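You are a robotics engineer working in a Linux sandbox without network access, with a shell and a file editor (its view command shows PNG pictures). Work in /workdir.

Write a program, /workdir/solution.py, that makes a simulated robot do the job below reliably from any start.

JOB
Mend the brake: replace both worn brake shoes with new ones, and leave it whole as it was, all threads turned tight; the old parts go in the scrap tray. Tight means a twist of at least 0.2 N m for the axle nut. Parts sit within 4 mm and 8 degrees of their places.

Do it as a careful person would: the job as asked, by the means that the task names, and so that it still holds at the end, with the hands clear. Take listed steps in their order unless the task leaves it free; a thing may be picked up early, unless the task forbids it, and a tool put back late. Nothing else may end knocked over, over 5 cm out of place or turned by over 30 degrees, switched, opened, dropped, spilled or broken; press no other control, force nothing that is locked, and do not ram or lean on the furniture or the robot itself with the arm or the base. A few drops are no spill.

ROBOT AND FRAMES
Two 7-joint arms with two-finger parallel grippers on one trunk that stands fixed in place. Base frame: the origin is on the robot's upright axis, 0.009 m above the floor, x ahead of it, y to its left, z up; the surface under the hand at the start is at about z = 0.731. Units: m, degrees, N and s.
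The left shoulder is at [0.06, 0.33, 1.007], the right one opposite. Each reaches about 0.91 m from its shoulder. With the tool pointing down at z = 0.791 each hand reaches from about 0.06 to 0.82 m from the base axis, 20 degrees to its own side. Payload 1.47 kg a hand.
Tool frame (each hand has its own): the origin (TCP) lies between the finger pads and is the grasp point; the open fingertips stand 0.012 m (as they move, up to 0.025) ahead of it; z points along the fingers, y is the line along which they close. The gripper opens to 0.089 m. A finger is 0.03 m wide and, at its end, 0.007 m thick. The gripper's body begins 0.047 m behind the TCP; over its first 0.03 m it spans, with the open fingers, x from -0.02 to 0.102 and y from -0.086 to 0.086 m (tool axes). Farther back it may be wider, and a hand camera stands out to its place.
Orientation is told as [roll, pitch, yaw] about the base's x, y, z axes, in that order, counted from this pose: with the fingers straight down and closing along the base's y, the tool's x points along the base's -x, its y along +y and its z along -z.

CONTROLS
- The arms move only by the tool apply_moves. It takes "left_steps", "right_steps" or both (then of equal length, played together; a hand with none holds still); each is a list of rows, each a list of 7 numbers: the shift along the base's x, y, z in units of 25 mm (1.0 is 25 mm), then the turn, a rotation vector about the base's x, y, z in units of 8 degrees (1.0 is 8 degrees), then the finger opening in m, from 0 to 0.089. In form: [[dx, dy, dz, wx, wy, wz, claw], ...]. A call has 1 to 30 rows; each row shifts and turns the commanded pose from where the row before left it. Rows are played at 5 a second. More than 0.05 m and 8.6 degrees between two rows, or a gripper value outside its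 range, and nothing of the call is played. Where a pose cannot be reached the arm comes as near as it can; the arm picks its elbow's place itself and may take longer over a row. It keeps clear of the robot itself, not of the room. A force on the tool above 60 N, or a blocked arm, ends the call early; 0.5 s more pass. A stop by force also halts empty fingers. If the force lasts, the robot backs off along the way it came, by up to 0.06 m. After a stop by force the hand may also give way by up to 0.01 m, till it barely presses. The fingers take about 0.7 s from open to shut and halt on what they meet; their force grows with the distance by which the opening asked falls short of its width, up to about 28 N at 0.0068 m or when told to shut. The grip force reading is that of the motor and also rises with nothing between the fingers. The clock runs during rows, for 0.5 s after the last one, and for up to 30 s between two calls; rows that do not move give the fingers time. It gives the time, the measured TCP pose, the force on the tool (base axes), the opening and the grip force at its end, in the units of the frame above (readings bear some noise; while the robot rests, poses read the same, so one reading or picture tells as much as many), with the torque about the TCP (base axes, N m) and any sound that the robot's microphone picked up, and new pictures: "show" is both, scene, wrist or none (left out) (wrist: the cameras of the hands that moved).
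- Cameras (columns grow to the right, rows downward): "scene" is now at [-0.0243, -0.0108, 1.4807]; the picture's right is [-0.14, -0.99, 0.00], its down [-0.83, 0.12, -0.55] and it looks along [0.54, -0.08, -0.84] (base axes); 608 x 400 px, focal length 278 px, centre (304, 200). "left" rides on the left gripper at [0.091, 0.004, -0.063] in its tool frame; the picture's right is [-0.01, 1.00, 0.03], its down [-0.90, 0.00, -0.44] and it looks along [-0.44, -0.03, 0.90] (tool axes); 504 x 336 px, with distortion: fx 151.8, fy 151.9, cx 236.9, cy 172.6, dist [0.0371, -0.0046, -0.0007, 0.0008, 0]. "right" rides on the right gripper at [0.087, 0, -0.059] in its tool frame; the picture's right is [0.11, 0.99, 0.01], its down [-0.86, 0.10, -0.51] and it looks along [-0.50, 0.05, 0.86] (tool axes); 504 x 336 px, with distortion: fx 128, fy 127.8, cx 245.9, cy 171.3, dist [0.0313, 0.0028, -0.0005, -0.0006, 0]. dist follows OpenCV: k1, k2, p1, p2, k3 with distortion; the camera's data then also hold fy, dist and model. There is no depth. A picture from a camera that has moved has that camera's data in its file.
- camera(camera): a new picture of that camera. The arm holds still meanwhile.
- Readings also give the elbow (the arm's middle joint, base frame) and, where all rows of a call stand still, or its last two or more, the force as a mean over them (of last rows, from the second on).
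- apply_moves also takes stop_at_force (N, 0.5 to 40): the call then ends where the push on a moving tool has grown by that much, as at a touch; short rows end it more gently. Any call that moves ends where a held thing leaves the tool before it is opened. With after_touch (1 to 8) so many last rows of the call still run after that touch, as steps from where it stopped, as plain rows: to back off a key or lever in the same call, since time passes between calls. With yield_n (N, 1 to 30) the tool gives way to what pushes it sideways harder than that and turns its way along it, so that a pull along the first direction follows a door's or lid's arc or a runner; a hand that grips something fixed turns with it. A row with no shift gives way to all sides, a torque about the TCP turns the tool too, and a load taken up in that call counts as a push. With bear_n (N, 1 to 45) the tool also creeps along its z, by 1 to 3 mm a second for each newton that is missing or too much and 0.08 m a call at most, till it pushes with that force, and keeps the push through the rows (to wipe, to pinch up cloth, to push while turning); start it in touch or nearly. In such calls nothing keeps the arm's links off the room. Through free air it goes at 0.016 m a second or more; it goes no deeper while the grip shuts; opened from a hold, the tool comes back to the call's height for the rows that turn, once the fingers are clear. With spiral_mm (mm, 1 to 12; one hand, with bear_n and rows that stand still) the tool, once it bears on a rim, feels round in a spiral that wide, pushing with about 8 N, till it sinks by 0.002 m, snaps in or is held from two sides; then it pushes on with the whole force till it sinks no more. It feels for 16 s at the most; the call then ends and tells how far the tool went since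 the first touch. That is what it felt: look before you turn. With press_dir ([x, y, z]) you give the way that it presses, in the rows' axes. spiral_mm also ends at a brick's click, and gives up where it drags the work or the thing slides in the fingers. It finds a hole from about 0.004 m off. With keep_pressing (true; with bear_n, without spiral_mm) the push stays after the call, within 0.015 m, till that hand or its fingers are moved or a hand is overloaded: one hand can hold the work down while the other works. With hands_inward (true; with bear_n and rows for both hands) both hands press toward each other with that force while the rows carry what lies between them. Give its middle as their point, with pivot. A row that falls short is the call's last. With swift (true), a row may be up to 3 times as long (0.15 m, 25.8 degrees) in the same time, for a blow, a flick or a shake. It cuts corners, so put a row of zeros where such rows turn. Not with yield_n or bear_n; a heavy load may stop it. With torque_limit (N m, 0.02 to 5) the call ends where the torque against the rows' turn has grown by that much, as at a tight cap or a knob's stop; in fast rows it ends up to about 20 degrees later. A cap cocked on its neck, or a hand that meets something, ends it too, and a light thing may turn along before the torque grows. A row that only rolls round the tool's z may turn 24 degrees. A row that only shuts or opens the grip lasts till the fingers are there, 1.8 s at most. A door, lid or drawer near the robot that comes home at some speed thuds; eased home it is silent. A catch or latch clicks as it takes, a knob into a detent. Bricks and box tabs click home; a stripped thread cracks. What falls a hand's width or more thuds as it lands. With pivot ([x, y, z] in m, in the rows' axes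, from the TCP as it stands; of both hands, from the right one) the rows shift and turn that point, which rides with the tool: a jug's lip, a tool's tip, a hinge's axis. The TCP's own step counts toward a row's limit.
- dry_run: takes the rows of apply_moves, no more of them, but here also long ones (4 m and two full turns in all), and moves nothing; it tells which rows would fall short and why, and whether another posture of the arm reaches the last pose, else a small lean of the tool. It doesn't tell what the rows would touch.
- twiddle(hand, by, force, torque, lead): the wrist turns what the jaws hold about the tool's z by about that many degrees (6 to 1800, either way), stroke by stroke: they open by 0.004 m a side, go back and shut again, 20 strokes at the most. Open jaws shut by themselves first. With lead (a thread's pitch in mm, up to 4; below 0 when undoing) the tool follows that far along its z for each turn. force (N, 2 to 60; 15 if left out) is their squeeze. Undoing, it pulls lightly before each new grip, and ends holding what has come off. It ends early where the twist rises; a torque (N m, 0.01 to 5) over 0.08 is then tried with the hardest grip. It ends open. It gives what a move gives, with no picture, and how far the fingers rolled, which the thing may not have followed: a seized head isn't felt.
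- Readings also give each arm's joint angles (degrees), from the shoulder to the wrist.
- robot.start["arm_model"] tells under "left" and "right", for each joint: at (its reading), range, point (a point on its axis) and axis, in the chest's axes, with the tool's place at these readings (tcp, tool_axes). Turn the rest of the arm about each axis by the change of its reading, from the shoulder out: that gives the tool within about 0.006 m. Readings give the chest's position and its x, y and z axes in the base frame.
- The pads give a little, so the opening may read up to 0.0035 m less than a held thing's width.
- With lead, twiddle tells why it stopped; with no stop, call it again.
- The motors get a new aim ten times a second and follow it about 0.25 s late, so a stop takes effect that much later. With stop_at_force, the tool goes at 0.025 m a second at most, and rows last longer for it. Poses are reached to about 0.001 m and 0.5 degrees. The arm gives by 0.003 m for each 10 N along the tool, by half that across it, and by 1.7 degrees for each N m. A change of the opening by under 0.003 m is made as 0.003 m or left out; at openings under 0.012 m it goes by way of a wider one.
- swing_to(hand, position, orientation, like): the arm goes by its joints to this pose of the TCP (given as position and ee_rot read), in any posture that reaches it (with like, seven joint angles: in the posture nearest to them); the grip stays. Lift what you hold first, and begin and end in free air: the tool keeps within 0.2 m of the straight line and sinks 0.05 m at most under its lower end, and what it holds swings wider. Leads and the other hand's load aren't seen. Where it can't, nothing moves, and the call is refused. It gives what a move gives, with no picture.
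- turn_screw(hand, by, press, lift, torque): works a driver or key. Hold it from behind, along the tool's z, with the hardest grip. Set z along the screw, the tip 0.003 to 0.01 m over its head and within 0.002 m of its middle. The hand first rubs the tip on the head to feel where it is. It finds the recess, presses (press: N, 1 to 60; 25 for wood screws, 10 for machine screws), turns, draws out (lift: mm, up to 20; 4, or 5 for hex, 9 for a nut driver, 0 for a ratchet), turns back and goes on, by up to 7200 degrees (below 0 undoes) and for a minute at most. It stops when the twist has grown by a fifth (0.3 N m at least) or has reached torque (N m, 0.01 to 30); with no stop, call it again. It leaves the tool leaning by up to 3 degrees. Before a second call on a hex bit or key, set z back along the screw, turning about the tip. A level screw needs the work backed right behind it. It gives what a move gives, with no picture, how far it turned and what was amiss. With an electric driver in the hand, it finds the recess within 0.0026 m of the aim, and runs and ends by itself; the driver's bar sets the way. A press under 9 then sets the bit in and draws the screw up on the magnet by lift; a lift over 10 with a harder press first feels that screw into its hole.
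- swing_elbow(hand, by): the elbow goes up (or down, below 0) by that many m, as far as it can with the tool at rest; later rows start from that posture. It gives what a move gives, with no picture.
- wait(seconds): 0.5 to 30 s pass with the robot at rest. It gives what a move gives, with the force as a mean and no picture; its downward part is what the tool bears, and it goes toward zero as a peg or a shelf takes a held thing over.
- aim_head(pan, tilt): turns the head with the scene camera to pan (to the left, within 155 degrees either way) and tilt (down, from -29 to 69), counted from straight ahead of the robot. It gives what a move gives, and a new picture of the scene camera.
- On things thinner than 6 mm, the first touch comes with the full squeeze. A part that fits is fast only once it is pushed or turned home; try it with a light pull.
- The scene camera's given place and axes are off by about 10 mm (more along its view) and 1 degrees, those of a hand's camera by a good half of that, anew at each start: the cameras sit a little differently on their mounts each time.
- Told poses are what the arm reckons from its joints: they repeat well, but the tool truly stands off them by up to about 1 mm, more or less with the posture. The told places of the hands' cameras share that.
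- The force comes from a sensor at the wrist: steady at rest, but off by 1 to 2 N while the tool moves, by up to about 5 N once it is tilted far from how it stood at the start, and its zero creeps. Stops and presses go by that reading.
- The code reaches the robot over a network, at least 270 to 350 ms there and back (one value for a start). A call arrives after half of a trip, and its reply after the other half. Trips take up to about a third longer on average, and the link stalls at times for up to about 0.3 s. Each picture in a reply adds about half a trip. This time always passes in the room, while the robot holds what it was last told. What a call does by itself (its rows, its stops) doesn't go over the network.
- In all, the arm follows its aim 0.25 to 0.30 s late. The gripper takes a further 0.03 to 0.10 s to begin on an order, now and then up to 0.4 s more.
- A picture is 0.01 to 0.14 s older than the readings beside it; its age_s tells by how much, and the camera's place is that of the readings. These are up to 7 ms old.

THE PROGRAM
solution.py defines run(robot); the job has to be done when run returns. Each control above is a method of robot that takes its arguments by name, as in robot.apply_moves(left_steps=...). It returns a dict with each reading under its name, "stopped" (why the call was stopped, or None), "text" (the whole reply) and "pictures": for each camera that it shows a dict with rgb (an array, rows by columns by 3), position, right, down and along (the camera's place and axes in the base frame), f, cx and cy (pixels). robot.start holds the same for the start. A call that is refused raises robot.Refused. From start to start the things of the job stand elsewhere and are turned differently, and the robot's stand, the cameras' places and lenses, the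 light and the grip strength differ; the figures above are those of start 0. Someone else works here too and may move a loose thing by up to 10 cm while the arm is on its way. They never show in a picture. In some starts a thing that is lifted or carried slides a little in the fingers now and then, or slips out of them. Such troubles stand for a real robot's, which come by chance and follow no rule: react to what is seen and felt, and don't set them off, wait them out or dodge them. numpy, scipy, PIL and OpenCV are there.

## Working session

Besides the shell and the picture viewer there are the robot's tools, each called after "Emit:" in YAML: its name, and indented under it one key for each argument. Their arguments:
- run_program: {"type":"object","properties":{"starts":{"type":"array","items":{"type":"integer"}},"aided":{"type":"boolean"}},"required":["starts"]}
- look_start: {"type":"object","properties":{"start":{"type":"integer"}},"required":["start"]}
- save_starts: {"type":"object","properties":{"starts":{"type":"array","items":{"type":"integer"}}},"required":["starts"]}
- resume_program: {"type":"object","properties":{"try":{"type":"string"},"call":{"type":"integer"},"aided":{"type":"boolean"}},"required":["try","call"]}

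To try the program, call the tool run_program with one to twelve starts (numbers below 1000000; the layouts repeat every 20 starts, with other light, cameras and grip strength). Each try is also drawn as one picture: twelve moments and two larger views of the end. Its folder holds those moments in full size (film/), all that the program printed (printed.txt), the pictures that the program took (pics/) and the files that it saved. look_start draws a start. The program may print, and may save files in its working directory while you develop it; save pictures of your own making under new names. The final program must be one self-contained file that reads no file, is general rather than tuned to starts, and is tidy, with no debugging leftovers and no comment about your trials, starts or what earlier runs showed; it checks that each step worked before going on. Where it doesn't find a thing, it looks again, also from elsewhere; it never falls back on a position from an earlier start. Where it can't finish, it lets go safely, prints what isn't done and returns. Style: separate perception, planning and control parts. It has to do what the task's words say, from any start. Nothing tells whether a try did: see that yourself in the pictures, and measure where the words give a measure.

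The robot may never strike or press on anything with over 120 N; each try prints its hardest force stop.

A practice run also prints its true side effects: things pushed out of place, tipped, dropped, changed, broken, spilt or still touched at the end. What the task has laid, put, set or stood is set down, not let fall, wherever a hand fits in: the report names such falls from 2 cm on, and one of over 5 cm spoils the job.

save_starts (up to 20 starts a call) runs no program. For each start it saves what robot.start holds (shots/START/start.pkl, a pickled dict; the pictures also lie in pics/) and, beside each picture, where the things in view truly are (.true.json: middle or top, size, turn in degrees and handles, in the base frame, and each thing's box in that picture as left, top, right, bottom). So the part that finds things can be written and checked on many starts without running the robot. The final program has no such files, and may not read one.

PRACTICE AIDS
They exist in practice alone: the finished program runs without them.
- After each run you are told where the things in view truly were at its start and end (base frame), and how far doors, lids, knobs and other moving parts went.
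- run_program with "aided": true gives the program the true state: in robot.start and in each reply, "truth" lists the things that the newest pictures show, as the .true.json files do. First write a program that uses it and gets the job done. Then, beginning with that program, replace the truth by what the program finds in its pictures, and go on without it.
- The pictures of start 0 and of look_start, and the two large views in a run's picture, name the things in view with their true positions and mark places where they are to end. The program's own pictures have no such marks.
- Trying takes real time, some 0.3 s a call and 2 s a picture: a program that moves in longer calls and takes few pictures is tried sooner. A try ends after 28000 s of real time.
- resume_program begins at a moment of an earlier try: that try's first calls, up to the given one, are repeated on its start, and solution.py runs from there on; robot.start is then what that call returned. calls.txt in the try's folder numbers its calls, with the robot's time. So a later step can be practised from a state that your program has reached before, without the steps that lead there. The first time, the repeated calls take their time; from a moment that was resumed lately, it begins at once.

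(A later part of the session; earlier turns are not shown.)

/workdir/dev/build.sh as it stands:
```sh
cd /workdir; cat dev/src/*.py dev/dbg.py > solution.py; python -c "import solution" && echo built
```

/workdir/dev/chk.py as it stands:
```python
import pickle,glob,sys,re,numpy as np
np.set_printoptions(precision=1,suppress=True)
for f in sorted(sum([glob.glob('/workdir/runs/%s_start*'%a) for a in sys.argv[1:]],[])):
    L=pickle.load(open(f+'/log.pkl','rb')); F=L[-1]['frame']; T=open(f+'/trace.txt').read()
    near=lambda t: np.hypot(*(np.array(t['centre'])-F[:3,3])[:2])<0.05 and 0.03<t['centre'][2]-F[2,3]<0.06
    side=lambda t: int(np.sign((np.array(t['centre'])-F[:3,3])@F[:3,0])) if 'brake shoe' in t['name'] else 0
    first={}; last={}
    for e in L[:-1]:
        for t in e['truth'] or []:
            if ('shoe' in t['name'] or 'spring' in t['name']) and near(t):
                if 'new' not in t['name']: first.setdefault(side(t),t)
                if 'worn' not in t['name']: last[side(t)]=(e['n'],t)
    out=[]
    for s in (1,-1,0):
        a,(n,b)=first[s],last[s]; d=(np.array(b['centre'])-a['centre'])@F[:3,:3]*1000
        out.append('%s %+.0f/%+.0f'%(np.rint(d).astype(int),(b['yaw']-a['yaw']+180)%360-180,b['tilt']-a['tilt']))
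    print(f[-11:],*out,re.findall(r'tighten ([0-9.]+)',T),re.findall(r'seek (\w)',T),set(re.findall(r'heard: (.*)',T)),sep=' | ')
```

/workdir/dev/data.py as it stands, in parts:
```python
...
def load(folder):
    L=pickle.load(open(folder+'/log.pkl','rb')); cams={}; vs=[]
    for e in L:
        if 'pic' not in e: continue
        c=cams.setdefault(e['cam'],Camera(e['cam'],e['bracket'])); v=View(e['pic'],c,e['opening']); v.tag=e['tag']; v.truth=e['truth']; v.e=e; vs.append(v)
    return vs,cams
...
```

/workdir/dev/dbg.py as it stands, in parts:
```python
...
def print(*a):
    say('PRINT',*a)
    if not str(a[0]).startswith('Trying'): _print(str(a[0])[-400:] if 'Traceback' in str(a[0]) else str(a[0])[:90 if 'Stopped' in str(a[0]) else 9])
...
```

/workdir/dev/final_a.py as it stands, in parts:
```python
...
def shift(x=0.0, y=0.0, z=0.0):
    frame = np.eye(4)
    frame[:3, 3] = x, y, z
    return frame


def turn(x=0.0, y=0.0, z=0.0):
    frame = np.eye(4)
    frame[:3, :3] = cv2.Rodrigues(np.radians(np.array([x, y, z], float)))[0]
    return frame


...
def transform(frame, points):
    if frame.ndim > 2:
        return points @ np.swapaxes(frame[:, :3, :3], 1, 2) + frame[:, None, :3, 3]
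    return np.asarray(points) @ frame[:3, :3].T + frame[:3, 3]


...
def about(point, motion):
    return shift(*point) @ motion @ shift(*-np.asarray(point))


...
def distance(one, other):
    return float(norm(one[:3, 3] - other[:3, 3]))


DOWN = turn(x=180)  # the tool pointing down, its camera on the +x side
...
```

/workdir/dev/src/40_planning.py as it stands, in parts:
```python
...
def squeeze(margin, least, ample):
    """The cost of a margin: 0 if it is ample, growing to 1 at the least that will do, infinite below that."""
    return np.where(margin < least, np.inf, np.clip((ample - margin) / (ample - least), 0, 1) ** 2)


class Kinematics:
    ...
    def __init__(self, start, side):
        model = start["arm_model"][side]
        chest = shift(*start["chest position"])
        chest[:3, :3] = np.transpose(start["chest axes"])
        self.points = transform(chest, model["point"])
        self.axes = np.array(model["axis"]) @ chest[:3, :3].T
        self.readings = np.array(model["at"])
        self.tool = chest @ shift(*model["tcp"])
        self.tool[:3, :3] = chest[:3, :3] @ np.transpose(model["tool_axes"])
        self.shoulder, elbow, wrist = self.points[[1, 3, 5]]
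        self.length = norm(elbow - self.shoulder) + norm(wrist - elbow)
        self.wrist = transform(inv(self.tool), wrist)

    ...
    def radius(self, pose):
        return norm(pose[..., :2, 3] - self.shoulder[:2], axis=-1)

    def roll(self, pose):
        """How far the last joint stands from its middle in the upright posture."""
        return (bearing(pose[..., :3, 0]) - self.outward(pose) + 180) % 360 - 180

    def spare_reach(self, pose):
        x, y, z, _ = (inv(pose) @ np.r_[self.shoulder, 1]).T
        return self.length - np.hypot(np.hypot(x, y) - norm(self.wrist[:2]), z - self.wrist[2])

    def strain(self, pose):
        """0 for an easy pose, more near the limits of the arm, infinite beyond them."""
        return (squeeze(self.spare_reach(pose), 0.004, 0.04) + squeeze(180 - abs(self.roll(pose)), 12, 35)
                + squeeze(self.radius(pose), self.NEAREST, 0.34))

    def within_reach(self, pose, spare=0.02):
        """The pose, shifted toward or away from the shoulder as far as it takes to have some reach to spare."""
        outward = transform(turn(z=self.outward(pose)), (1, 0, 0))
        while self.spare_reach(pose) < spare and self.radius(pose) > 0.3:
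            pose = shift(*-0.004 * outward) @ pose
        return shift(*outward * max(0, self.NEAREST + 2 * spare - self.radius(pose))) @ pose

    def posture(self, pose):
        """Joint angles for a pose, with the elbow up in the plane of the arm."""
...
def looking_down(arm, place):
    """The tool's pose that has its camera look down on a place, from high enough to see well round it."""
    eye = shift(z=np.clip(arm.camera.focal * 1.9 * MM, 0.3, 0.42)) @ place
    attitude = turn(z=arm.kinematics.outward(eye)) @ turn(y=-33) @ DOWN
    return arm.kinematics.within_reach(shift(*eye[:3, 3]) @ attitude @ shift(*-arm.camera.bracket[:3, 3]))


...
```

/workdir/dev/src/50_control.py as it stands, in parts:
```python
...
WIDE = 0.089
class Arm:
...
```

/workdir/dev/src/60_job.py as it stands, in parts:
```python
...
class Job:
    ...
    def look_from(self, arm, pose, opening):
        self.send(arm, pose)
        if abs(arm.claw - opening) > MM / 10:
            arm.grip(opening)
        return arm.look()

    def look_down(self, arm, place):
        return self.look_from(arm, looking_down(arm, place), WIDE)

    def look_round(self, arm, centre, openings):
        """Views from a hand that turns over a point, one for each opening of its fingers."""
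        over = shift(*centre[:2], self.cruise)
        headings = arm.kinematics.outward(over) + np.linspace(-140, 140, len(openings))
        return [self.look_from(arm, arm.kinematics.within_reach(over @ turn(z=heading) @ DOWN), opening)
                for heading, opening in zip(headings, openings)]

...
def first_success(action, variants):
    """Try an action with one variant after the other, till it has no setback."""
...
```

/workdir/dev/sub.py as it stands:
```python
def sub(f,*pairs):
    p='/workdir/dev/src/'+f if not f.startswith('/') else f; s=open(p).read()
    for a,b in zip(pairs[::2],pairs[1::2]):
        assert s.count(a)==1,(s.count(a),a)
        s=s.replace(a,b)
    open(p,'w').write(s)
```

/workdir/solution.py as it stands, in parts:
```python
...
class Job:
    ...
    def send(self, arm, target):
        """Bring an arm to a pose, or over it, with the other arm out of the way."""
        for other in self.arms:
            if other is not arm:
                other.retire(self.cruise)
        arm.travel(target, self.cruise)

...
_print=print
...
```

```bash
cd /workdir/dev; grep -n "spare_reach\|within_reach\|looking_down\|\.length" src/*.py data.py v7.py | cut -c1-170; python - <<'E'
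from sub import sub
sub('40_planning.py','''        self.length = norm(elbow - self.shoulder) + norm(wrist - elbow)
''','''        folding = about(elbow, turn(*self.axes[3] * (max(model["range"][3]) - self.readings[3])))
        self.folded = norm(transform(folding, wrist) - self.shoulder)
        self.length = norm(elbow - self.shoulder) + norm(wrist - elbow)
''','''    def spare_reach(self, pose):
        x, y, z, _ = (inv(pose) @ np.r_[self.shoulder, 1]).T
        return self.length - np.hypot(np.hypot(x, y) - norm(self.wrist[:2]), z - self.wrist[2])
''','''    def stretch(self, pose):
        """How far the wrist is from the shoulder."""
        x, y, z, _ = (inv(pose) @ np.r_[self.shoulder, 1]).T
        return np.hypot(np.hypot(x, y) - norm(self.wrist[:2]), z - self.wrist[2])
''','''        return (squeeze(self.spare_reach(pose), 0.004, 0.04) + squeeze(180 - abs(self.roll(pose)), 12, 35)
                + squeeze(self.radius(pose), self.NEAREST, 0.34))
''','''        stretch = self.stretch(pose)
        return (squeeze(np.minimum(self.length - stretch, stretch - self.folded), 0.004, 0.04)
                + squeeze(180 - abs(self.roll(pose)), 12, 35) + squeeze(self.radius(pose), self.NEAREST, 0.34))
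''','''        while self.spare_reach(pose) < spare and self.radius(pose) > 0.3:
            pose = shift(*-0.004 * outward) @ pose
        return shift(*outward * max(0, self.NEAREST + 2 * spare - self.radius(pose))) @ pose
''','''        while self.stretch(pose) > self.length - spare and self.radius(pose) > 0.3:
            pose = shift(*-0.004 * outward) @ pose
        while self.stretch(pose) < self.folded + spare or self.radius(pose) < self.NEAREST + 2 * spare:
            pose = shift(*0.004 * outward) @ pose
        return pose
''','''    return arm.kinematics.within_reach(shift(*eye[:3, 3]) @ attitude @ shift(*-arm.camera.bracket[:3, 3]))
''','''    return shift(*eye[:3, 3]) @ attitude @ shift(*-arm.camera.bracket[:3, 3])
''')
sub('60_job.py','''    def look_down(self, arm, place):
        return self.look_from(arm, looking_down(arm, place), WIDE)
''','''    def look_near(self, arm, pose, opening):
        """A view from a pose or, where the arm does not get there, from one that is easier to reach."""
        poses = (arm.kinematics.within_reach(pose, spare) for spare in (0.02, 0.04, 0.07))
        return first_success(lambda pose: self.look_from(arm, pose, opening), poses)

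    def look_down(self, arm, place):
        return self.look_near(arm, looking_down(arm, place), WIDE)
''','''        return [self.look_from(arm, arm.kinematics.within_reach(over @ turn(z=heading) @ DOWN), opening)
''','''        return [self.look_near(arm, over @ turn(z=heading) @ DOWN, opening)
''')
sub('40_planning.py','def within_reach(self, pose, spare=0.02):','def within_reach(self, pose, spare):')
E
cat > v13.py <<'E'
exec(open('lib.py').read())
from types import SimpleNamespace as NS
st=pickle.load(open('/workdir/shots/9/start.pkl','rb'))
arm=Arm(NS(start=st),'right'); k=arm.kinematics; print(k.folded)
for f in (130,170,185,200,225):
    arm.camera.focal=f
    for r in (0.16,0.22,0.28,0.34,0.4):
        p=looking_down(arm,shift(.06,-.33,.737)@turn(z=30)@shift(r)); q=k.within_reach(p,0.02)
        print(f,r,'moved %.3f'%distance(p,q),'stretch %.3f'%k.stretch(q),np.rint(k.posture(q)).astype(int))
E
python v13.py
```

```text
src/40_planning.py:25:        self.length = norm(elbow - self.shoulder) + norm(wrist - elbow)
src/40_planning.py:39:    def spare_reach(self, pose):
src/40_planning.py:41:        return self.length - np.hypot(np.hypot(x, y) - norm(self.wrist[:2]), z - self.wrist[2])
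src/40_planning.py:45:        return (squeeze(self.spare_reach(pose), 0.004, 0.04) + squeeze(180 - abs(self.roll(pose)), 12, 35)
src/40_planning.py:48:    def within_reach(self, pose, spare=0.02):
src/40_planning.py:51:        while self.spare_reach(pose) < spare and self.radius(pose) > 0.3:
src/40_planning.py:100:def looking_down(arm, place):
src/40_planning.py:104:    return arm.kinematics.within_reach(shift(*eye[:3, 3]) @ attitude @ shift(*-arm.camera.bracket[:3, 3]))
src/50_control.py:114:        target = self.kinematics.within_reach(at_height(target, max(clear, target[2, 3])), 0.004)
src/60_job.py:56:        return self.look_from(arm, looking_down(arm, place), WIDE)
src/60_job.py:62:        return [self.look_from(arm, arm.kinematics.within_reach(over @ turn(z=heading) @ DOWN), opening)
0.13398744036811747
130 0.16 moved 0.208 stretch 0.157 [ 32 -53   0 177  -3  23   4]
130 0.22 moved 0.148 stretch 0.157 [ 31 -53   0 177  -2  23   3]
130 0.28 moved 0.088 stretch 0.157 [ 31 -53   0 177  -1  23   2]
130 0.34 moved 0.028 stretch 0.156 [ 31 -53   0 177  -1  23   2]
130 0.4 moved 0.000 stretch 0.183 [ 30 -41   0 171  -1  17   1]
170 0.16 moved 0.184 stretch 0.154 [ 32 -65   0 177  -2  35   3]
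170 0.22 moved 0.124 stretch 0.154 [ 31 -65   0 177  -1  35   2]
170 0.28 moved 0.064 stretch 0.154 [ 31 -65   0 177  -1  35   2]
170 0.34 moved 0.004 stretch 0.154 [ 31 -65   0 177  -1  35   1]
170 0.4 moved 0.000 stretch 0.196 [ 31 -44   0 169  -1  22   1]
185 0.16 moved 0.140 stretch 0.155 [ 33 -85   0 177  -2  55   3]
185 0.22 moved 0.080 stretch 0.155 [ 32 -85   0 177  -1  55   2]
185 0.28 moved 0.020 stretch 0.155 [ 31 -85   0 177  -1  55   2]
185 0.34 moved 0.000 stretch 0.174 [ 31 -68   0 173  -1  42   1]
185 0.4 moved 0.000 stretch 0.214 [ 31 -47   0 166  -1  29   1]
200 0.16 moved 0.124 stretch 0.178 [ 33 -88   0 173  -2  63   3]
200 0.22 moved 0.064 stretch 0.178 [ 32 -88   0 173  -1  63   2]
200 0.28 moved 0.004 stretch 0.178 [ 31 -88   0 173  -1  63   2]
200 0.34 moved 0.000 stretch 0.199 [ 31 -68   0 169  -1  47   1]
200 0.4 moved 0.000 stretch 0.234 [ 31 -49   0 162  -1  35   1]
225 0.16 moved 0.124 stretch 0.217 [ 33 -83   0 165  -2  65   3]
225 0.22 moved 0.064 stretch 0.217 [ 32 -83   0 165  -1  65   2]
225 0.28 moved 0.004 stretch 0.217 [ 31 -83   0 165  -1  65   2]
225 0.34 moved 0.000 stretch 0.234 [ 31 -67   0 162  -1  52   1]
225 0.4 moved 0.000 stretch 0.265 [ 31 -50   0 156  -1  42   1]
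```

```bash
cd /workdir/dev; python - <<'E'
from sub import sub
sub('40_planning.py','''        while self.stretch(pose) < self.folded + spare or self.radius(pose) < self.NEAREST + 2 * spare:
            pose = shift(*0.004 * outward) @ pose
        return pose
''','''        pose = shift(*outward * max(0, self.NEAREST + 2 * spare - self.radius(pose))) @ pose
        while self.stretch(pose) < self.folded + spare:
            pose = shift(z=0.004) @ pose
        return pose
''','''"""The pose, shifted toward or away from the shoulder as far as it takes to have some reach to spare."""''',
'''"""The pose, shifted as far as it takes for the arm to be neither quite stretched nor quite folded."""''')
E
python v13.py; cd ..; bash dev/build.sh; cat >> solution.py <<'E'

def _run(robot):
    job=Job(robot); bad=0; n=0
    for arm in job.arms:
        sy=np.sign(arm.kinematics.shoulder[1])
        for f in (130,180,225):
            arm.camera.focal=f
            for x,y in ((.38,.33),(.22,.2),(.3,.42),(.2,.05),(.27,.13),(.2,-.1),(.22,.33),(.34,.2),(.2,.45)):
                pose=looking_down(arm,shift(x,y*sy,.745)); job.look_near(arm,pose,WIDE) if 0 else None
                try: job.send(arm,arm.kinematics.within_reach(pose,0.02)); n+=1
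                except Setback: _print(arm.side,f,x,y)
    _print('reached',n,'refused',sum('REFUSED' in t for t in TRACE))
E
```

```text
0.13398744036811747
130 0.16 moved 0.136 stretch 0.154 [ 33 -91   0 177  -2  61   3]
130 0.22 moved 0.085 stretch 0.154 [ 32 -91   0 177  -1  61   2]
130 0.28 moved 0.056 stretch 0.154 [ 31 -91   0 177  -1  61   2]
130 0.34 moved 0.028 stretch 0.155 [ 31 -68   0 177  -1  38   1]
130 0.4 moved 0.000 stretch 0.183 [ 30 -41   0 171  -1  17   1]
170 0.16 moved 0.129 stretch 0.157 [ 33 -91   0 176  -2  61   3]
170 0.22 moved 0.073 stretch 0.157 [ 32 -91   0 176  -1  61   2]
170 0.28 moved 0.036 stretch 0.157 [ 31 -91   0 176  -1  61   2]
170 0.34 moved 0.004 stretch 0.155 [ 31 -67   0 177  -1  38   1]
170 0.4 moved 0.000 stretch 0.196 [ 31 -44   0 169  -1  22   1]
185 0.16 moved 0.124 stretch 0.158 [ 33 -91   0 176  -2  61   3]
185 0.22 moved 0.064 stretch 0.158 [ 32 -91   0 176  -1  61   2]
185 0.28 moved 0.009 stretch 0.158 [ 31 -91   0 176  -1  61   2]
185 0.34 moved 0.000 stretch 0.174 [ 31 -68   0 173  -1  42   1]
185 0.4 moved 0.000 stretch 0.214 [ 31 -47   0 166  -1  29   1]
200 0.16 moved 0.124 stretch 0.178 [ 33 -88   0 173  -2  63   3]
200 0.22 moved 0.064 stretch 0.178 [ 32 -88   0 173  -1  63   2]
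200 0.28 moved 0.004 stretch 0.178 [ 31 -88   0 173  -1  63   2]
200 0.34 moved 0.000 stretch 0.199 [ 31 -68   0 169  -1  47   1]
200 0.4 moved 0.000 stretch 0.234 [ 31 -49   0 162  -1  35   1]
225 0.16 moved 0.124 stretch 0.217 [ 33 -84   0 165  -2  66   3]
225 0.22 moved 0.064 stretch 0.217 [ 32 -84   0 165  -1  66   2]
225 0.28 moved 0.004 stretch 0.217 [ 31 -84   0 165  -1  66   2]
225 0.34 moved 0.000 stretch 0.234 [ 31 -67   0 162  -1  52   1]
225 0.4 moved 0.000 stretch 0.265 [ 31 -50   0 156  -1  42   1]
built
```

Emit:
run_program:
  starts: [109]
  aided: true

```text
start 109: the program ran to its end; ended at 136 s after 68 calls; force stops 0; side effects: none; picture: runs/043_start109/film.png
truly, at the start (base frame, m): new brake shoe middle [0.532, -0.266, 0.748], turned 76.0 degrees; new brake shoe middle [0.31, -0.119, 0.748], turned -65.0 degrees; ribbed alloy drum middle [0.401, -0.002, 0.8], turned -91.0 degrees; axle washer middle [0.401, -0.002, 0.833], turned -91.0 degrees; axle nut middle [0.401, -0.002, 0.842], turned 44.0 degrees; scrap top [0.396, 0.218, 0.741], turned -91.0 degrees; cylinder barrel middle [0.275, -0.378, 0.777], turned -71.0 degrees; scrap tray middle [0.396, 0.218, 0.75], turned -91.0 degrees; cylinder head middle [0.512, -0.424, 0.759], turned -66.0 degrees; dowel pin middle [0.31, -0.498, 0.761], turned -91.0 degrees; head washer middle [0.26, -0.497, 0.769], turned -91.0 degrees
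truly, at the end (base frame, m): new brake shoe middle [0.532, -0.266, 0.748], turned 76.0 degrees; new brake shoe middle [0.31, -0.119, 0.748], turned -65.0 degrees; ribbed alloy drum middle [0.401, -0.002, 0.8], turned -91.0 degrees; axle washer middle [0.401, -0.002, 0.833], turned -91.0 degrees; axle nut middle [0.401, -0.002, 0.842], turned 44.0 degrees; scrap top [0.396, 0.218, 0.741], turned -91.0 degrees; head washer middle [0.26, -0.497, 0.769], turned -91.0 degrees; head washer middle [0.259, -0.545, 0.769], turned -91.0 degrees; cylinder barrel middle [0.275, -0.378, 0.777], turned -71.0 degrees; head washer middle [0.259, -0.593, 0.769], turned -91.0 degrees; spark plug middle [0.309, -0.594, 0.78], turned -91.0 degrees; reed valve middle [0.308, -0.69, 0.759], turned -91.0 degrees; cylinder head middle [0.512, -0.424, 0.759], turned -66.0 degrees
reached 54 refused 0
```

```bash
cd /workdir; bash dev/build.sh; df -h /workdir | tail -1
```

```text
built
/dev/vda        252G  8.4G   73G  11% /
```

Emit:
run_program:
  starts: [109,129,149,122,132,134,117,118,119,120,121,123]
  aided: true

```text
start 109: the program ran to its end; ended at 1205 s after 385 calls; force stops 0; side effects: none; picture: runs/044_start109/film.png
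truly, at the start (base frame, m): new brake shoe middle [0.532, -0.266, 0.748], turned 76.0 degrees; new brake shoe middle [0.31, -0.119, 0.748], turned -65.0 degrees; ribbed alloy drum middle [0.401, -0.002, 0.8], turned -91.0 degrees; axle washer middle [0.401, -0.002, 0.833], turned -91.0 degrees; axle nut middle [0.401, -0.002, 0.842], turned 44.0 degrees; scrap top [0.396, 0.218, 0.741], turned -91.0 degrees; cylinder barrel middle [0.275, -0.378, 0.777], turned -71.0 degrees; scrap tray middle [0.396, 0.218, 0.75], turned -91.0 degrees; cylinder head middle [0.512, -0.424, 0.759], turned -66.0 degrees; dowel pin middle [0.31, -0.498, 0.761], turned -91.0 degrees; head washer middle [0.26, -0.497, 0.769], turned -91.0 degrees
truly, at the end (base frame, m): ribbed alloy drum middle [0.402, -0.002, 0.8], turned -91.0 degrees; axle washer middle [0.402, -0.001, 0.833], turned -91.0 degrees; axle nut middle [0.401, -0.002, 0.84], turned -170.0 degrees; worn brake shoe middle [0.394, 0.169, 0.752], turned -87.0 degrees; worn brake shoe middle [0.395, 0.269, 0.752], turned 87.0 degrees; scrap top [0.396, 0.218, 0.741], turned -91.0 degrees; head washer middle [0.26, -0.497, 0.769], turned -91.0 degrees; head washer middle [0.259, -0.545, 0.769], turned -91.0 degrees; cylinder barrel middle [0.275, -0.378, 0.777], turned -71.0 degrees; spark plug middle [0.309, -0.594, 0.78], turned -91.0 degrees; head washer middle [0.259, -0.593, 0.769], turned -91.0 degrees; reed valve middle [0.308, -0.69, 0.759], turned -91.0 degrees; cylinder head middle [0.512, -0.424, 0.759], turned -66.0 degrees
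truly, parts that move: light switch rocker turns from -7 (shut) to 7 (open) degrees: 7 at the start, 7 to 7 on the way, 7 at the end
The brake

start 129: the program ran to its end; ended at 1314 s after 425 calls; force stops 0; side effects: none; picture: runs/044_start129/film.png
truly, at the start (base frame, m): new brake shoe middle [0.532, -0.266, 0.748], turned 76.0 degrees; new brake shoe middle [0.31, -0.119, 0.748], turned -65.0 degrees; ribbed alloy drum middle [0.401, -0.002, 0.8], turned -91.0 degrees; axle washer middle [0.401, -0.002, 0.833], turned -91.0 degrees; axle nut middle [0.401, -0.002, 0.842], turned 44.0 degrees; scrap top [0.396, 0.218, 0.741], turned -91.0 degrees; scrap tray middle [0.396, 0.218, 0.75], turned -91.0 degrees; cylinder barrel middle [0.275, -0.378, 0.777], turned -71.0 degrees; brake leaflet middle [0.683, 0.045, 0.864], turned -81.0 degrees
truly, at the end (base frame, m): ribbed alloy drum middle [0.401, -0.002, 0.8], turned -90.0 degrees; axle washer middle [0.401, -0.002, 0.833], turned -61.0 degrees; axle nut middle [0.401, -0.002, 0.84], turned -173.0 degrees; worn brake shoe middle [0.396, 0.269, 0.752], turned 93.0 degrees; worn brake shoe middle [0.397, 0.166, 0.752], turned -93.0 degrees; scrap top [0.396, 0.218, 0.741], turned -91.0 degrees; head washer middle [0.26, -0.497, 0.769], turned -91.0 degrees; head washer middle [0.259, -0.545, 0.769], turned -91.0 degrees; cylinder barrel middle [0.275, -0.378, 0.777], turned -71.0 degrees; spark plug middle [0.309, -0.594, 0.78], turned -91.0 degrees; head washer middle [0.259, -0.593, 0.769], turned -91.0 degrees; reed valve middle [0.308, -0.69, 0.759], turned -91.0 degrees; cylinder head middle [0.512, -0.424, 0.759], turned -66.0 degrees
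truly, parts that move: light switch rocker turns from -7 (shut) to 7 (open) degrees: 7 at the start, 7 to 7 on the way, 7 at the end
The brake

start 149: the program ran to its end; ended at 1372 s after 451 calls; force stops 0; side effects: none; picture: runs/044_start149/film.png
truly, at the start (base frame, m): new brake shoe middle [0.532, -0.266, 0.748], turned 76.0 degrees; new brake shoe middle [0.31, -0.119, 0.748], turned -65.0 degrees; ribbed alloy drum middle [0.401, -0.002, 0.8], turned -91.0 degrees; axle washer middle [0.401, -0.002, 0.833], turned -91.0 degrees; axle nut middle [0.401, -0.002, 0.842], turned 44.0 degrees; scrap top [0.396, 0.218, 0.741], turned -91.0 degrees; cylinder barrel middle [0.275, -0.378, 0.777], turned -71.0 degrees; scrap tray middle [0.396, 0.218, 0.75], turned -91.0 degrees
truly, at the end (base frame, m): ribbed alloy drum middle [0.401, -0.002, 0.8], turned -91.0 degrees; axle washer middle [0.401, -0.002, 0.833], turned -87.0 degrees; axle nut middle [0.401, -0.002, 0.84], turned 114.0 degrees; worn brake shoe middle [0.398, 0.267, 0.752], turned 92.0 degrees; worn brake shoe middle [0.398, 0.167, 0.752], turned -93.0 degrees; scrap top [0.396, 0.218, 0.741], turned -91.0 degrees; head washer middle [0.26, -0.497, 0.769], turned -91.0 degrees; head washer middle [0.259, -0.545, 0.769], turned -91.0 degrees; cylinder barrel middle [0.275, -0.378, 0.777], turned -71.0 degrees; spark plug middle [0.309, -0.594, 0.78], turned -91.0 degrees; head washer middle [0.259, -0.593, 0.769], turned -91.0 degrees; reed valve middle [0.308, -0.69, 0.759], turned -91.0 degrees; cylinder head middle [0.512, -0.424, 0.759], turned -66.0 degrees
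truly, parts that move: light switch rocker turns from -7 (shut) to 7 (open) degrees: 7 at the start, 7 to 7 on the way, 7 at the end
[363 1018s] SETBACK the axle nut slipped out of the fingers
[394 1092s] SETBACK the axle nut slipped out of the fingers
The brake

start 122: the program ran to its end; ended at 1380 s after 425 calls; force stops 0; side effects: none; picture: runs/044_start122/film.png
truly, at the start (base frame, m): new brake shoe middle [0.482, -0.306, 0.752], turned -54.0 degrees; new brake shoe middle [0.454, -0.206, 0.752], turned -88.0 degrees; ribbed alloy drum middle [0.433, -0.068, 0.805], turned -90.0 degrees; axle washer middle [0.433, -0.068, 0.838], turned -90.0 degrees; axle nut middle [0.433, -0.068, 0.848], turned -51.0 degrees; scrap top [0.424, 0.139, 0.744], turned -98.0 degrees; cylinder head middle [0.54, -0.471, 0.762], turned -67.0 degrees; brake leaflet middle [0.69, -0.141, 0.864], turned -100.0 degrees; scrap tray middle [0.424, 0.139, 0.754], turned -98.0 degrees; cylinder barrel middle [0.285, -0.468, 0.78], turned -78.0 degrees; dowel pin middle [0.347, -0.565, 0.764], turned -90.0 degrees; head washer middle [0.297, -0.565, 0.772], turned -90.0 degrees; dowel pin middle [0.347, -0.613, 0.764], turned -90.0 degrees; head washer middle [0.297, -0.613, 0.772], turned -90.0 degrees
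truly, at the end (base frame, m): ribbed alloy drum middle [0.433, -0.068, 0.805], turned -90.0 degrees; axle washer middle [0.433, -0.068, 0.838], turned -60.0 degrees; axle nut middle [0.433, -0.068, 0.846], turned 144.0 degrees; worn brake shoe middle [0.402, 0.114, 0.756], turned 77.0 degrees; worn brake shoe middle [0.431, 0.19, 0.756], turned 87.0 degrees; scrap top [0.424, 0.139, 0.744], turned -98.0 degrees; cylinder barrel middle [0.285, -0.468, 0.78], turned -78.0 degrees; head washer middle [0.297, -0.565, 0.772], turned -90.0 degrees; head washer middle [0.297, -0.613, 0.772], turned -90.0 degrees; head washer middle [0.297, -0.661, 0.772], turned -90.0 degrees; spark plug middle [0.347, -0.661, 0.783], turned -90.0 degrees; cylinder head middle [0.54, -0.471, 0.762], turned -67.0 degrees; reed valve middle [0.347, -0.757, 0.762], turned -90.0 degrees
The brake

start 132: the program ran to its end; ended at 1219 s after 389 calls; force stops 0; side effects: none; picture: runs/044_start132/film.png
truly, at the start (base frame, m): new brake shoe middle [0.527, -0.206, 0.742], turned -107.0 degrees; new brake shoe middle [0.505, -0.109, 0.742], turned -81.0 degrees; ribbed alloy drum middle [0.449, 0.025, 0.794], turned -87.0 degrees; axle washer middle [0.449, 0.025, 0.826], turned -87.0 degrees; axle nut middle [0.449, 0.025, 0.837], turned -82.0 degrees; scrap top [0.434, 0.235, 0.735], turned -78.0 degrees; scrap tray middle [0.434, 0.235, 0.746], turned -78.0 degrees; cylinder barrel middle [0.356, -0.363, 0.769], turned -76.0 degrees; cylinder head middle [0.581, -0.333, 0.753], turned -62.0 degrees; brake leaflet middle [0.729, 0.036, 0.866], turned -74.0 degrees
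truly, at the end (base frame, m): ribbed alloy drum middle [0.45, 0.025, 0.794], turned -87.0 degrees; axle washer middle [0.45, 0.025, 0.826], turned -57.0 degrees; axle nut middle [0.449, 0.025, 0.834], turned -74.0 degrees; worn brake shoe middle [0.447, 0.186, 0.746], turned 97.0 degrees; worn brake shoe middle [0.424, 0.294, 0.746], turned -74.0 degrees; scrap top [0.434, 0.235, 0.735], turned -78.0 degrees; head washer middle [0.341, -0.479, 0.762], turned -87.0 degrees; head washer middle [0.344, -0.527, 0.762], turned -87.0 degrees; head washer middle [0.347, -0.575, 0.762], turned -87.0 degrees; spark plug middle [0.397, -0.572, 0.773], turned -87.0 degrees; cylinder barrel middle [0.356, -0.363, 0.769], turned -76.0 degrees; reed valve middle [0.402, -0.668, 0.753], turned -87.0 degrees
The brake

start 134: the program ran to its end; ended at 1290 s after 387 calls; force stops 0; side effects: none; picture: runs/044_start134/film.png
truly, at the start (base frame, m): new brake shoe middle [0.48, -0.248, 0.754], turned -90.0 degrees; new brake shoe middle [0.425, -0.14, 0.754], turned -68.0 degrees; ribbed alloy drum middle [0.452, 0.007, 0.809], turned -89.0 degrees; axle washer middle [0.452, 0.007, 0.842], turned -89.0 degrees; axle nut middle [0.452, 0.007, 0.852], turned -3.0 degrees; scrap top [0.441, 0.219, 0.746], turned -92.0 degrees; scrap tray middle [0.441, 0.219, 0.756], turned -92.0 degrees; cylinder barrel middle [0.328, -0.385, 0.782], turned -85.0 degrees
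truly, at the end (base frame, m): ribbed alloy drum middle [0.452, 0.007, 0.809], turned -89.0 degrees; axle washer middle [0.452, 0.007, 0.842], turned -89.0 degrees; axle nut middle [0.452, 0.007, 0.85], turned -107.0 degrees; worn brake shoe middle [0.442, 0.257, 0.758], turned -88.0 degrees; worn brake shoe middle [0.44, 0.167, 0.758], turned 88.0 degrees; scrap top [0.441, 0.219, 0.746], turned -92.0 degrees; head washer middle [0.323, -0.492, 0.774], turned -89.0 degrees; head washer middle [0.324, -0.54, 0.774], turned -89.0 degrees; cylinder barrel middle [0.328, -0.385, 0.782], turned -85.0 degrees; head washer middle [0.325, -0.588, 0.774], turned -89.0 degrees; spark plug middle [0.375, -0.588, 0.785], turned -89.0 degrees; reed valve middle [0.377, -0.684, 0.764], turned -89.0 degrees; cylinder head middle [0.484, -0.404, 0.764], turned -104.0 degrees
The brake

start 117: the program ran to its end; ended at 1501 s after 493 calls; force stops 0; side effects: none; picture: runs/044_start117/film.png
truly, at the start (base frame, m): new brake shoe middle [0.435, -0.191, 0.75], turned -20.0 degrees; new brake shoe middle [0.532, -0.079, 0.75], turned -105.0 degrees; ribbed alloy drum middle [0.51, 0.09, 0.801], turned -81.0 degrees; axle washer middle [0.51, 0.09, 0.832], turned -81.0 degrees; axle nut middle [0.51, 0.09, 0.842], turned 62.0 degrees; scrap top [0.492, 0.29, 0.742], turned -73.0 degrees; cylinder barrel middle [0.5, -0.308, 0.777], turned -80.0 degrees; scrap tray middle [0.492, 0.29, 0.752], turned -73.0 degrees; head washer middle [0.454, -0.422, 0.77], turned -81.0 degrees
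truly, at the end (base frame, m): ribbed alloy drum middle [0.51, 0.09, 0.801], turned -81.0 degrees; axle washer middle [0.509, 0.091, 0.832], turned 32.0 degrees; axle nut middle [0.51, 0.09, 0.839], turned 8.0 degrees; worn brake shoe middle [0.504, 0.251, 0.754], turned 101.0 degrees; worn brake shoe middle [0.479, 0.327, 0.754], turned 111.0 degrees; scrap top [0.492, 0.29, 0.742], turned -73.0 degrees; head washer middle [0.461, -0.469, 0.77], turned -81.0 degrees; head washer middle [0.454, -0.422, 0.77], turned -81.0 degrees; head washer middle [0.469, -0.517, 0.77], turned -81.0 degrees; spark plug middle [0.518, -0.509, 0.781], turned -81.0 degrees; dowel pin middle [0.511, -0.462, 0.763], turned -81.0 degrees; dowel pin middle [0.503, -0.414, 0.763], turned -81.0 degrees; cylinder barrel middle [0.5, -0.308, 0.777], turned -80.0 degrees; reed valve middle [0.533, -0.604, 0.761], turned -81.0 degrees; scrap tray middle [0.492, 0.29, 0.752], turned -73.0 degrees
[231 669s] SETBACK the new right shoe is not where it was
[386 1104s] SETBACK the washer slipped out of the fingers
[415 1173s] SETBACK the washer slipped out of the fingers
The brake

start 118: the program ran to its end; ended at 1387 s after 442 calls; force stops 0; side effects: none; picture: runs/044_start118/film.png
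truly, at the start (base frame, m): new brake shoe middle [0.683, -0.215, 0.743], turned 95.0 degrees; new brake shoe middle [0.623, -0.106, 0.743], turned -80.0 degrees; ribbed alloy drum middle [0.667, 0.01, 0.798], turned -81.0 degrees; axle washer middle [0.667, 0.01, 0.832], turned -81.0 degrees; axle nut middle [0.667, 0.01, 0.842], turned 108.0 degrees; scrap top [0.638, 0.222, 0.736], turned -84.0 degrees; scrap tray middle [0.638, 0.222, 0.746], turned -84.0 degrees
truly, at the end (base frame, m): ribbed alloy drum middle [0.667, 0.01, 0.798], turned -82.0 degrees; axle washer middle [0.668, 0.01, 0.832], turned -51.0 degrees; axle nut middle [0.667, 0.01, 0.839], turned 54.0 degrees; worn brake shoe middle [0.644, 0.274, 0.747], turned -77.0 degrees; worn brake shoe middle [0.643, 0.172, 0.747], turned 97.0 degrees; scrap top [0.638, 0.222, 0.736], turned -84.0 degrees
[324 901s] SETBACK the return spring slipped out of the fingers
The brake

start 119: the program ran to its end; ended at 1317 s after 415 calls; force stops 0; side effects: none; picture: runs/044_start119/film.png
truly, at the start (base frame, m): new brake shoe middle [0.605, -0.21, 0.756], turned 179.0 degrees; new brake shoe middle [0.439, -0.125, 0.756], turned -74.0 degrees; ribbed alloy drum middle [0.531, 0.028, 0.807], turned -86.0 degrees; axle washer middle [0.531, 0.028, 0.839], turned -86.0 degrees; axle nut middle [0.531, 0.028, 0.848], turned -96.0 degrees; scrap top [0.485, 0.238, 0.749], turned -69.0 degrees; scrap tray middle [0.485, 0.238, 0.759], turned -69.0 degrees; cylinder barrel middle [0.494, -0.367, 0.784], turned -69.0 degrees
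truly, at the end (base frame, m): ribbed alloy drum middle [0.531, 0.028, 0.807], turned -86.0 degrees; axle washer middle [0.531, 0.028, 0.839], turned -26.0 degrees; axle nut middle [0.531, 0.028, 0.847], turned 154.0 degrees; worn brake shoe middle [0.502, 0.201, 0.76], turned 111.0 degrees; worn brake shoe middle [0.469, 0.275, 0.76], turned 107.0 degrees; scrap top [0.485, 0.238, 0.749], turned -69.0 degrees; head washer middle [0.431, -0.477, 0.776], turned -86.0 degrees; head washer middle [0.435, -0.525, 0.776], turned -86.0 degrees; head washer middle [0.438, -0.573, 0.776], turned -86.0 degrees; dowel pin middle [0.481, -0.474, 0.769], turned -86.0 degrees; dowel pin middle [0.485, -0.522, 0.769], turned -86.0 degrees; spark plug middle [0.488, -0.569, 0.787], turned -86.0 degrees; cylinder barrel middle [0.494, -0.367, 0.784], turned -69.0 degrees; reed valve middle [0.495, -0.665, 0.767], turned -86.0 degrees
The brake

start 120: the program ran to its end; ended at 1355 s after 424 calls; force stops 0; side effects: none; picture: runs/044_start120/film.png
truly, at the start (base frame, m): new brake shoe middle [0.349, -0.261, 0.743], turned -124.0 degrees; new brake shoe middle [0.379, -0.156, 0.743], turned -112.0 degrees; ribbed alloy drum middle [0.483, 0.0, 0.797], turned -92.0 degrees; axle washer middle [0.483, 0.0, 0.83], turned -92.0 degrees; axle nut middle [0.483, 0.0, 0.84], turned 61.0 degrees; scrap top [0.485, 0.204, 0.735], turned -104.0 degrees; cylinder head middle [0.513, -0.348, 0.753], turned -82.0 degrees; cylinder barrel middle [0.336, -0.381, 0.77], turned -101.0 degrees; brake leaflet middle [0.748, -0.123, 0.863], turned -79.0 degrees; scrap tray middle [0.485, 0.204, 0.744], turned -104.0 degrees
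truly, at the end (base frame, m): ribbed alloy drum middle [0.483, 0.0, 0.797], turned -91.0 degrees; axle washer middle [0.483, 0.0, 0.83], turned -92.0 degrees; axle nut middle [0.483, 0.0, 0.838], turned -83.0 degrees; worn brake shoe middle [0.496, 0.252, 0.746], turned -106.0 degrees; worn brake shoe middle [0.478, 0.164, 0.746], turned -108.0 degrees; scrap top [0.485, 0.204, 0.735], turned -104.0 degrees; head washer middle [0.333, -0.493, 0.762], turned -92.0 degrees; head washer middle [0.332, -0.541, 0.762], turned -92.0 degrees; cylinder barrel middle [0.336, -0.381, 0.77], turned -101.0 degrees; head washer middle [0.33, -0.589, 0.762], turned -92.0 degrees; spark plug middle [0.38, -0.59, 0.773], turned -92.0 degrees; reed valve middle [0.378, -0.686, 0.753], turned -92.0 degrees; cylinder head middle [0.513, -0.348, 0.753], turned -82.0 degrees
The brake

start 121: the program ran to its end; ended at 1342 s after 435 calls; force stops 0; side effects: none; picture: runs/044_start121/film.png
truly, at the start (base frame, m): new brake shoe middle [0.562, -0.285, 0.756], turned -84.0 degrees; new brake shoe middle [0.393, -0.12, 0.756], turned -82.0 degrees; ribbed alloy drum middle [0.508, -0.027, 0.81], turned -95.0 degrees; axle washer middle [0.508, -0.027, 0.844], turned -95.0 degrees; axle nut middle [0.508, -0.027, 0.854], turned 36.0 degrees; scrap top [0.519, 0.182, 0.748], turned -109.0 degrees; cylinder barrel middle [0.379, -0.347, 0.784], turned -92.0 degrees; scrap tray middle [0.519, 0.182, 0.759], turned -109.0 degrees; cylinder head middle [0.504, -0.462, 0.766], turned -115.0 degrees; dowel pin middle [0.376, -0.513, 0.768], turned -95.0 degrees; head washer middle [0.326, -0.509, 0.776], turned -95.0 degrees; brake leaflet middle [0.805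, 0.021, 0.879], turned -81.0 degrees
truly, at the end (base frame, m): ribbed alloy drum middle [0.508, -0.026, 0.81], turned -95.0 degrees; axle washer middle [0.508, -0.026, 0.844], turned -34.0 degrees; axle nut middle [0.508, -0.027, 0.852], turned -115.0 degrees; worn brake shoe middle [0.537, 0.229, 0.76], turned -110.0 degrees; worn brake shoe middle [0.52, 0.172, 0.76], turned -111.0 degrees; scrap top [0.519, 0.182, 0.748], turned -109.0 degrees; head washer middle [0.326, -0.509, 0.776], turned -95.0 degrees; head washer middle [0.321, -0.557, 0.776], turned -95.0 degrees; head washer middle [0.317, -0.604, 0.776], turned -95.0 degrees; spark plug middle [0.367, -0.609, 0.787], turned -95.0 degrees; cylinder barrel middle [0.379, -0.347, 0.784], turned -92.0 degrees; cylinder head middle [0.504, -0.462, 0.766], turned -115.0 degrees; reed valve middle [0.358, -0.705, 0.766], turned -95.0 degrees
The brake

start 123: the program ran to its end; ended at 1298 s after 426 calls; force stops 0; side effects: none; picture: runs/044_start123/film.png
truly, at the start (base frame, m): new brake shoe middle [0.406, -0.155, 0.759], turned -119.0 degrees; new brake shoe middle [0.471, -0.047, 0.759], turned -70.0 degrees; ribbed alloy drum middle [0.546, 0.099, 0.812], turned -89.0 degrees; axle washer middle [0.546, 0.099, 0.845], turned -89.0 degrees; axle nut middle [0.546, 0.099, 0.854], turned 44.0 degrees; scrap top [0.52, 0.312, 0.751], turned -100.0 degrees; scrap tray middle [0.52, 0.312, 0.761], turned -100.0 degrees; cylinder barrel middle [0.446, -0.278, 0.788], turned -64.0 degrees; cylinder head middle [0.613, -0.223, 0.769], turned -74.0 degrees
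truly, at the end (base frame, m): ribbed alloy drum middle [0.546, 0.099, 0.812], turned -90.0 degrees; axle washer middle [0.546, 0.099, 0.845], turned -5.0 degrees; axle nut middle [0.546, 0.099, 0.852], turned -154.0 degrees; worn brake shoe middle [0.514, 0.262, 0.763], turned 82.0 degrees; worn brake shoe middle [0.528, 0.351, 0.763], turned 88.0 degrees; scrap top [0.52, 0.312, 0.751], turned -100.0 degrees; head washer middle [0.416, -0.496, 0.779], turned -89.0 degrees; head washer middle [0.415, -0.448, 0.779], turned -89.0 degrees; head washer middle [0.415, -0.4, 0.779], turned -89.0 degrees; spark plug middle [0.466, -0.495, 0.79], turned -89.0 degrees; dowel pin middle [0.465, -0.447, 0.771], turned -89.0 degrees; dowel pin middle [0.465, -0.399, 0.771], turned -89.0 degrees; reed valve middle [0.467, -0.591, 0.769], turned -89.0 degrees; cylinder barrel middle [0.446, -0.278, 0.788], turned -64.0 degrees; scrap tray middle [0.52, 0.312, 0.761], turned -100.0 degrees
The brake
```

```bash
cd /workdir/dev; python chk.py 044; cd ../runs; grep -H "REFUSED\|GONE\|locate\|SOUND\|out of reach\|blocked" 044_*/trace.txt | sed 's/044_start//; s/\/trace.txt//' | cut -c1-190
```

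```text
44_start109 | [0 0 0] +0/+0 | [1 0 0] +1/+0 | [0 0 0] +0/+0 | ['0.35'] | ['T'] | set()
44_start117 | [0 0 0] +0/+0 | [1 0 0] +0/+0 | [-1  0  0] +0/+0 | ['0.32'] | ['T'] | set()
44_start118 | [0 0 0] +0/+0 | [0 1 0] +0/+0 | [0 0 0] +0/+0 | ['0.37'] | ['T'] | set()
44_start119 | [-1  0  0] +0/+0 | [0 0 0] +0/+0 | [ 0 -1  0] +0/+0 | ['0.31'] | ['T'] | set()
44_start120 | [0 0 0] +0/+0 | [1 0 0] +1/+0 | [0 0 0] +1/+0 | ['0.43'] | ['T'] | set()
44_start121 | [0 1 0] +0/+0 | [0 0 0] +0/+0 | [1 0 0] +0/+0 | ['0.35'] | ['T'] | set()
44_start122 | [0 0 0] +1/+0 | [1 0 0] +0/+0 | [1 1 0] +0/+0 | ['0.40'] | ['T'] | set()
44_start123 | [0 1 0] +0/+0 | [ 1 -1  0] +0/+0 | [1 1 0] +0/+0 | ['0.30'] | ['T'] | set()
44_start129 | [0 0 0] +0/+0 | [ 1 -1  0] +1/+0 | [-1  0  0] +0/+0 | ['0.43'] | ['T'] | set()
44_start132 | [-1  0  0] +0/+0 | [-1  0  0] +0/+0 | [0 0 0] +0/+0 | ['0.33'] | ['T'] | set()
44_start134 | [-1  0  0] +0/+0 | [1 0 0] +0/+0 | [0 0 0] +0/+0 | ['0.32'] | ['T'] | set()
44_start149 | [0 0 0] +1/+0 | [1 0 0] +0/+0 | [-1  1  0] +0/+0 | ['0.33'] | ['T'] | set()
117:[248 701s] locate new right shoe True ag [0.58, 0.58] moved [54.4 22.1 -0.1] [ 0.  -0.  -0.8] err [1.8 0.9 1. ] yaw -21/-21.0 tilt 0/0 (28.9s)
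117:[258 749s] locate new right shoe True ag [0.56, 0.56] moved [ 0.2 -0.  -0.1] [-0.  0. -0.] err [2.1 0.9 0.9] yaw -21/-21.0 tilt 0/0 (30.5s)
117:[403 1130s] locate washer True ag [0.62, 0.62] moved [ -5.5   2.5 -70.8] [ -1.3 -18.7   7.7] err [0.4 0.1 1.2] yaw -25/-27.0 tilt 19/18 (6.3s)
117:[429 1196s] locate washer True ag [0.59, 0.59] moved [  1.9   2.  -48.8] [10.6  0.4  0.2] err [0.1 0.5 1.2] yaw -112/-119.0 tilt 0/0 (5.6s)
118:[338 923s] locate return spring True ag [0.42, 0.42] moved [-12.4  -9.8 -26.3] [-0.6  2.1  3.2] err [ 1.2 -0.6 -1.4] yaw -77/-78.0 tilt 6/7 (23.3s)
121:[319 899s] missing GONE ['worn left shoe'] [('tray', 0.53), ('worn l', 0.16)] (0.2s)
121:[330 917s] locate worn left shoe True ag [0.59, 0.61] moved [10.7 28.  -0. ] [ 0.  -0.  -0.1] err [-0.6  0.6  0.6] yaw 68/-111.0 tilt 0/180 (33.7s)
122:[376 1073s] missing GONE ['worn right shoe'] [('worn r', 0.15)] (0.2s)
122:[387 1092s] locate worn right shoe True ag [0.56, 0.7] moved [-17.2  25.3  -0. ] [ 0.  -0.  -0.3] err [-1.5  0.4 -0.3] yaw 78/77.0 tilt 0/0 (28.3s)
123:[277 778s] missing GONE ['washer'] [('axle n', 0.59), ('washer', 0.15), ('drum', 0.51)] (0.2s)
123:[289 796s] locate washer True ag [0.5, 0.5] moved [-0.7  0.7 -0. ] [-0.  -0.   5.8] err [ 0.3  0.3 -0. ] yaw -84/-89.0 tilt 0/0 (6.9s)
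123:[293 813s] missing GONE ['washer'] [('axle n', 0.59), ('washer', 0.15), ('drum', 0.5)] (0.1s)
149:[380 1049s] locate axle nut True ag [0.53, 0.53] moved [  1.6   0.5 -25. ] [ 0.1 -0.1 -1.9] err [ 0.5 -0.1  0.3] yaw -80/43.0 tilt 0/0 (6.9s)
149:[411 1123s] locate axle nut True ag [0.53, 0.53] moved [  9.8 -11.7 -24.7] [0.1 0.  5.8] err [0.6 0.4 0.3] yaw 140/-99.0 tilt 0/0 (6.8s)
```

```bash
cd /workdir; cat dev/src/*.py > solution.py; awk 'length>120' solution.py | wc -l; grep -c "truth\|pickle\|imwrite\|practice" solution.py; python -c "import runpy; print(runpy.run_path('solution.py')['run'])"; cp solution.py dev/final_b.py
```

```text
0
0
<function run at 0x7fa73bb3ef20>
```

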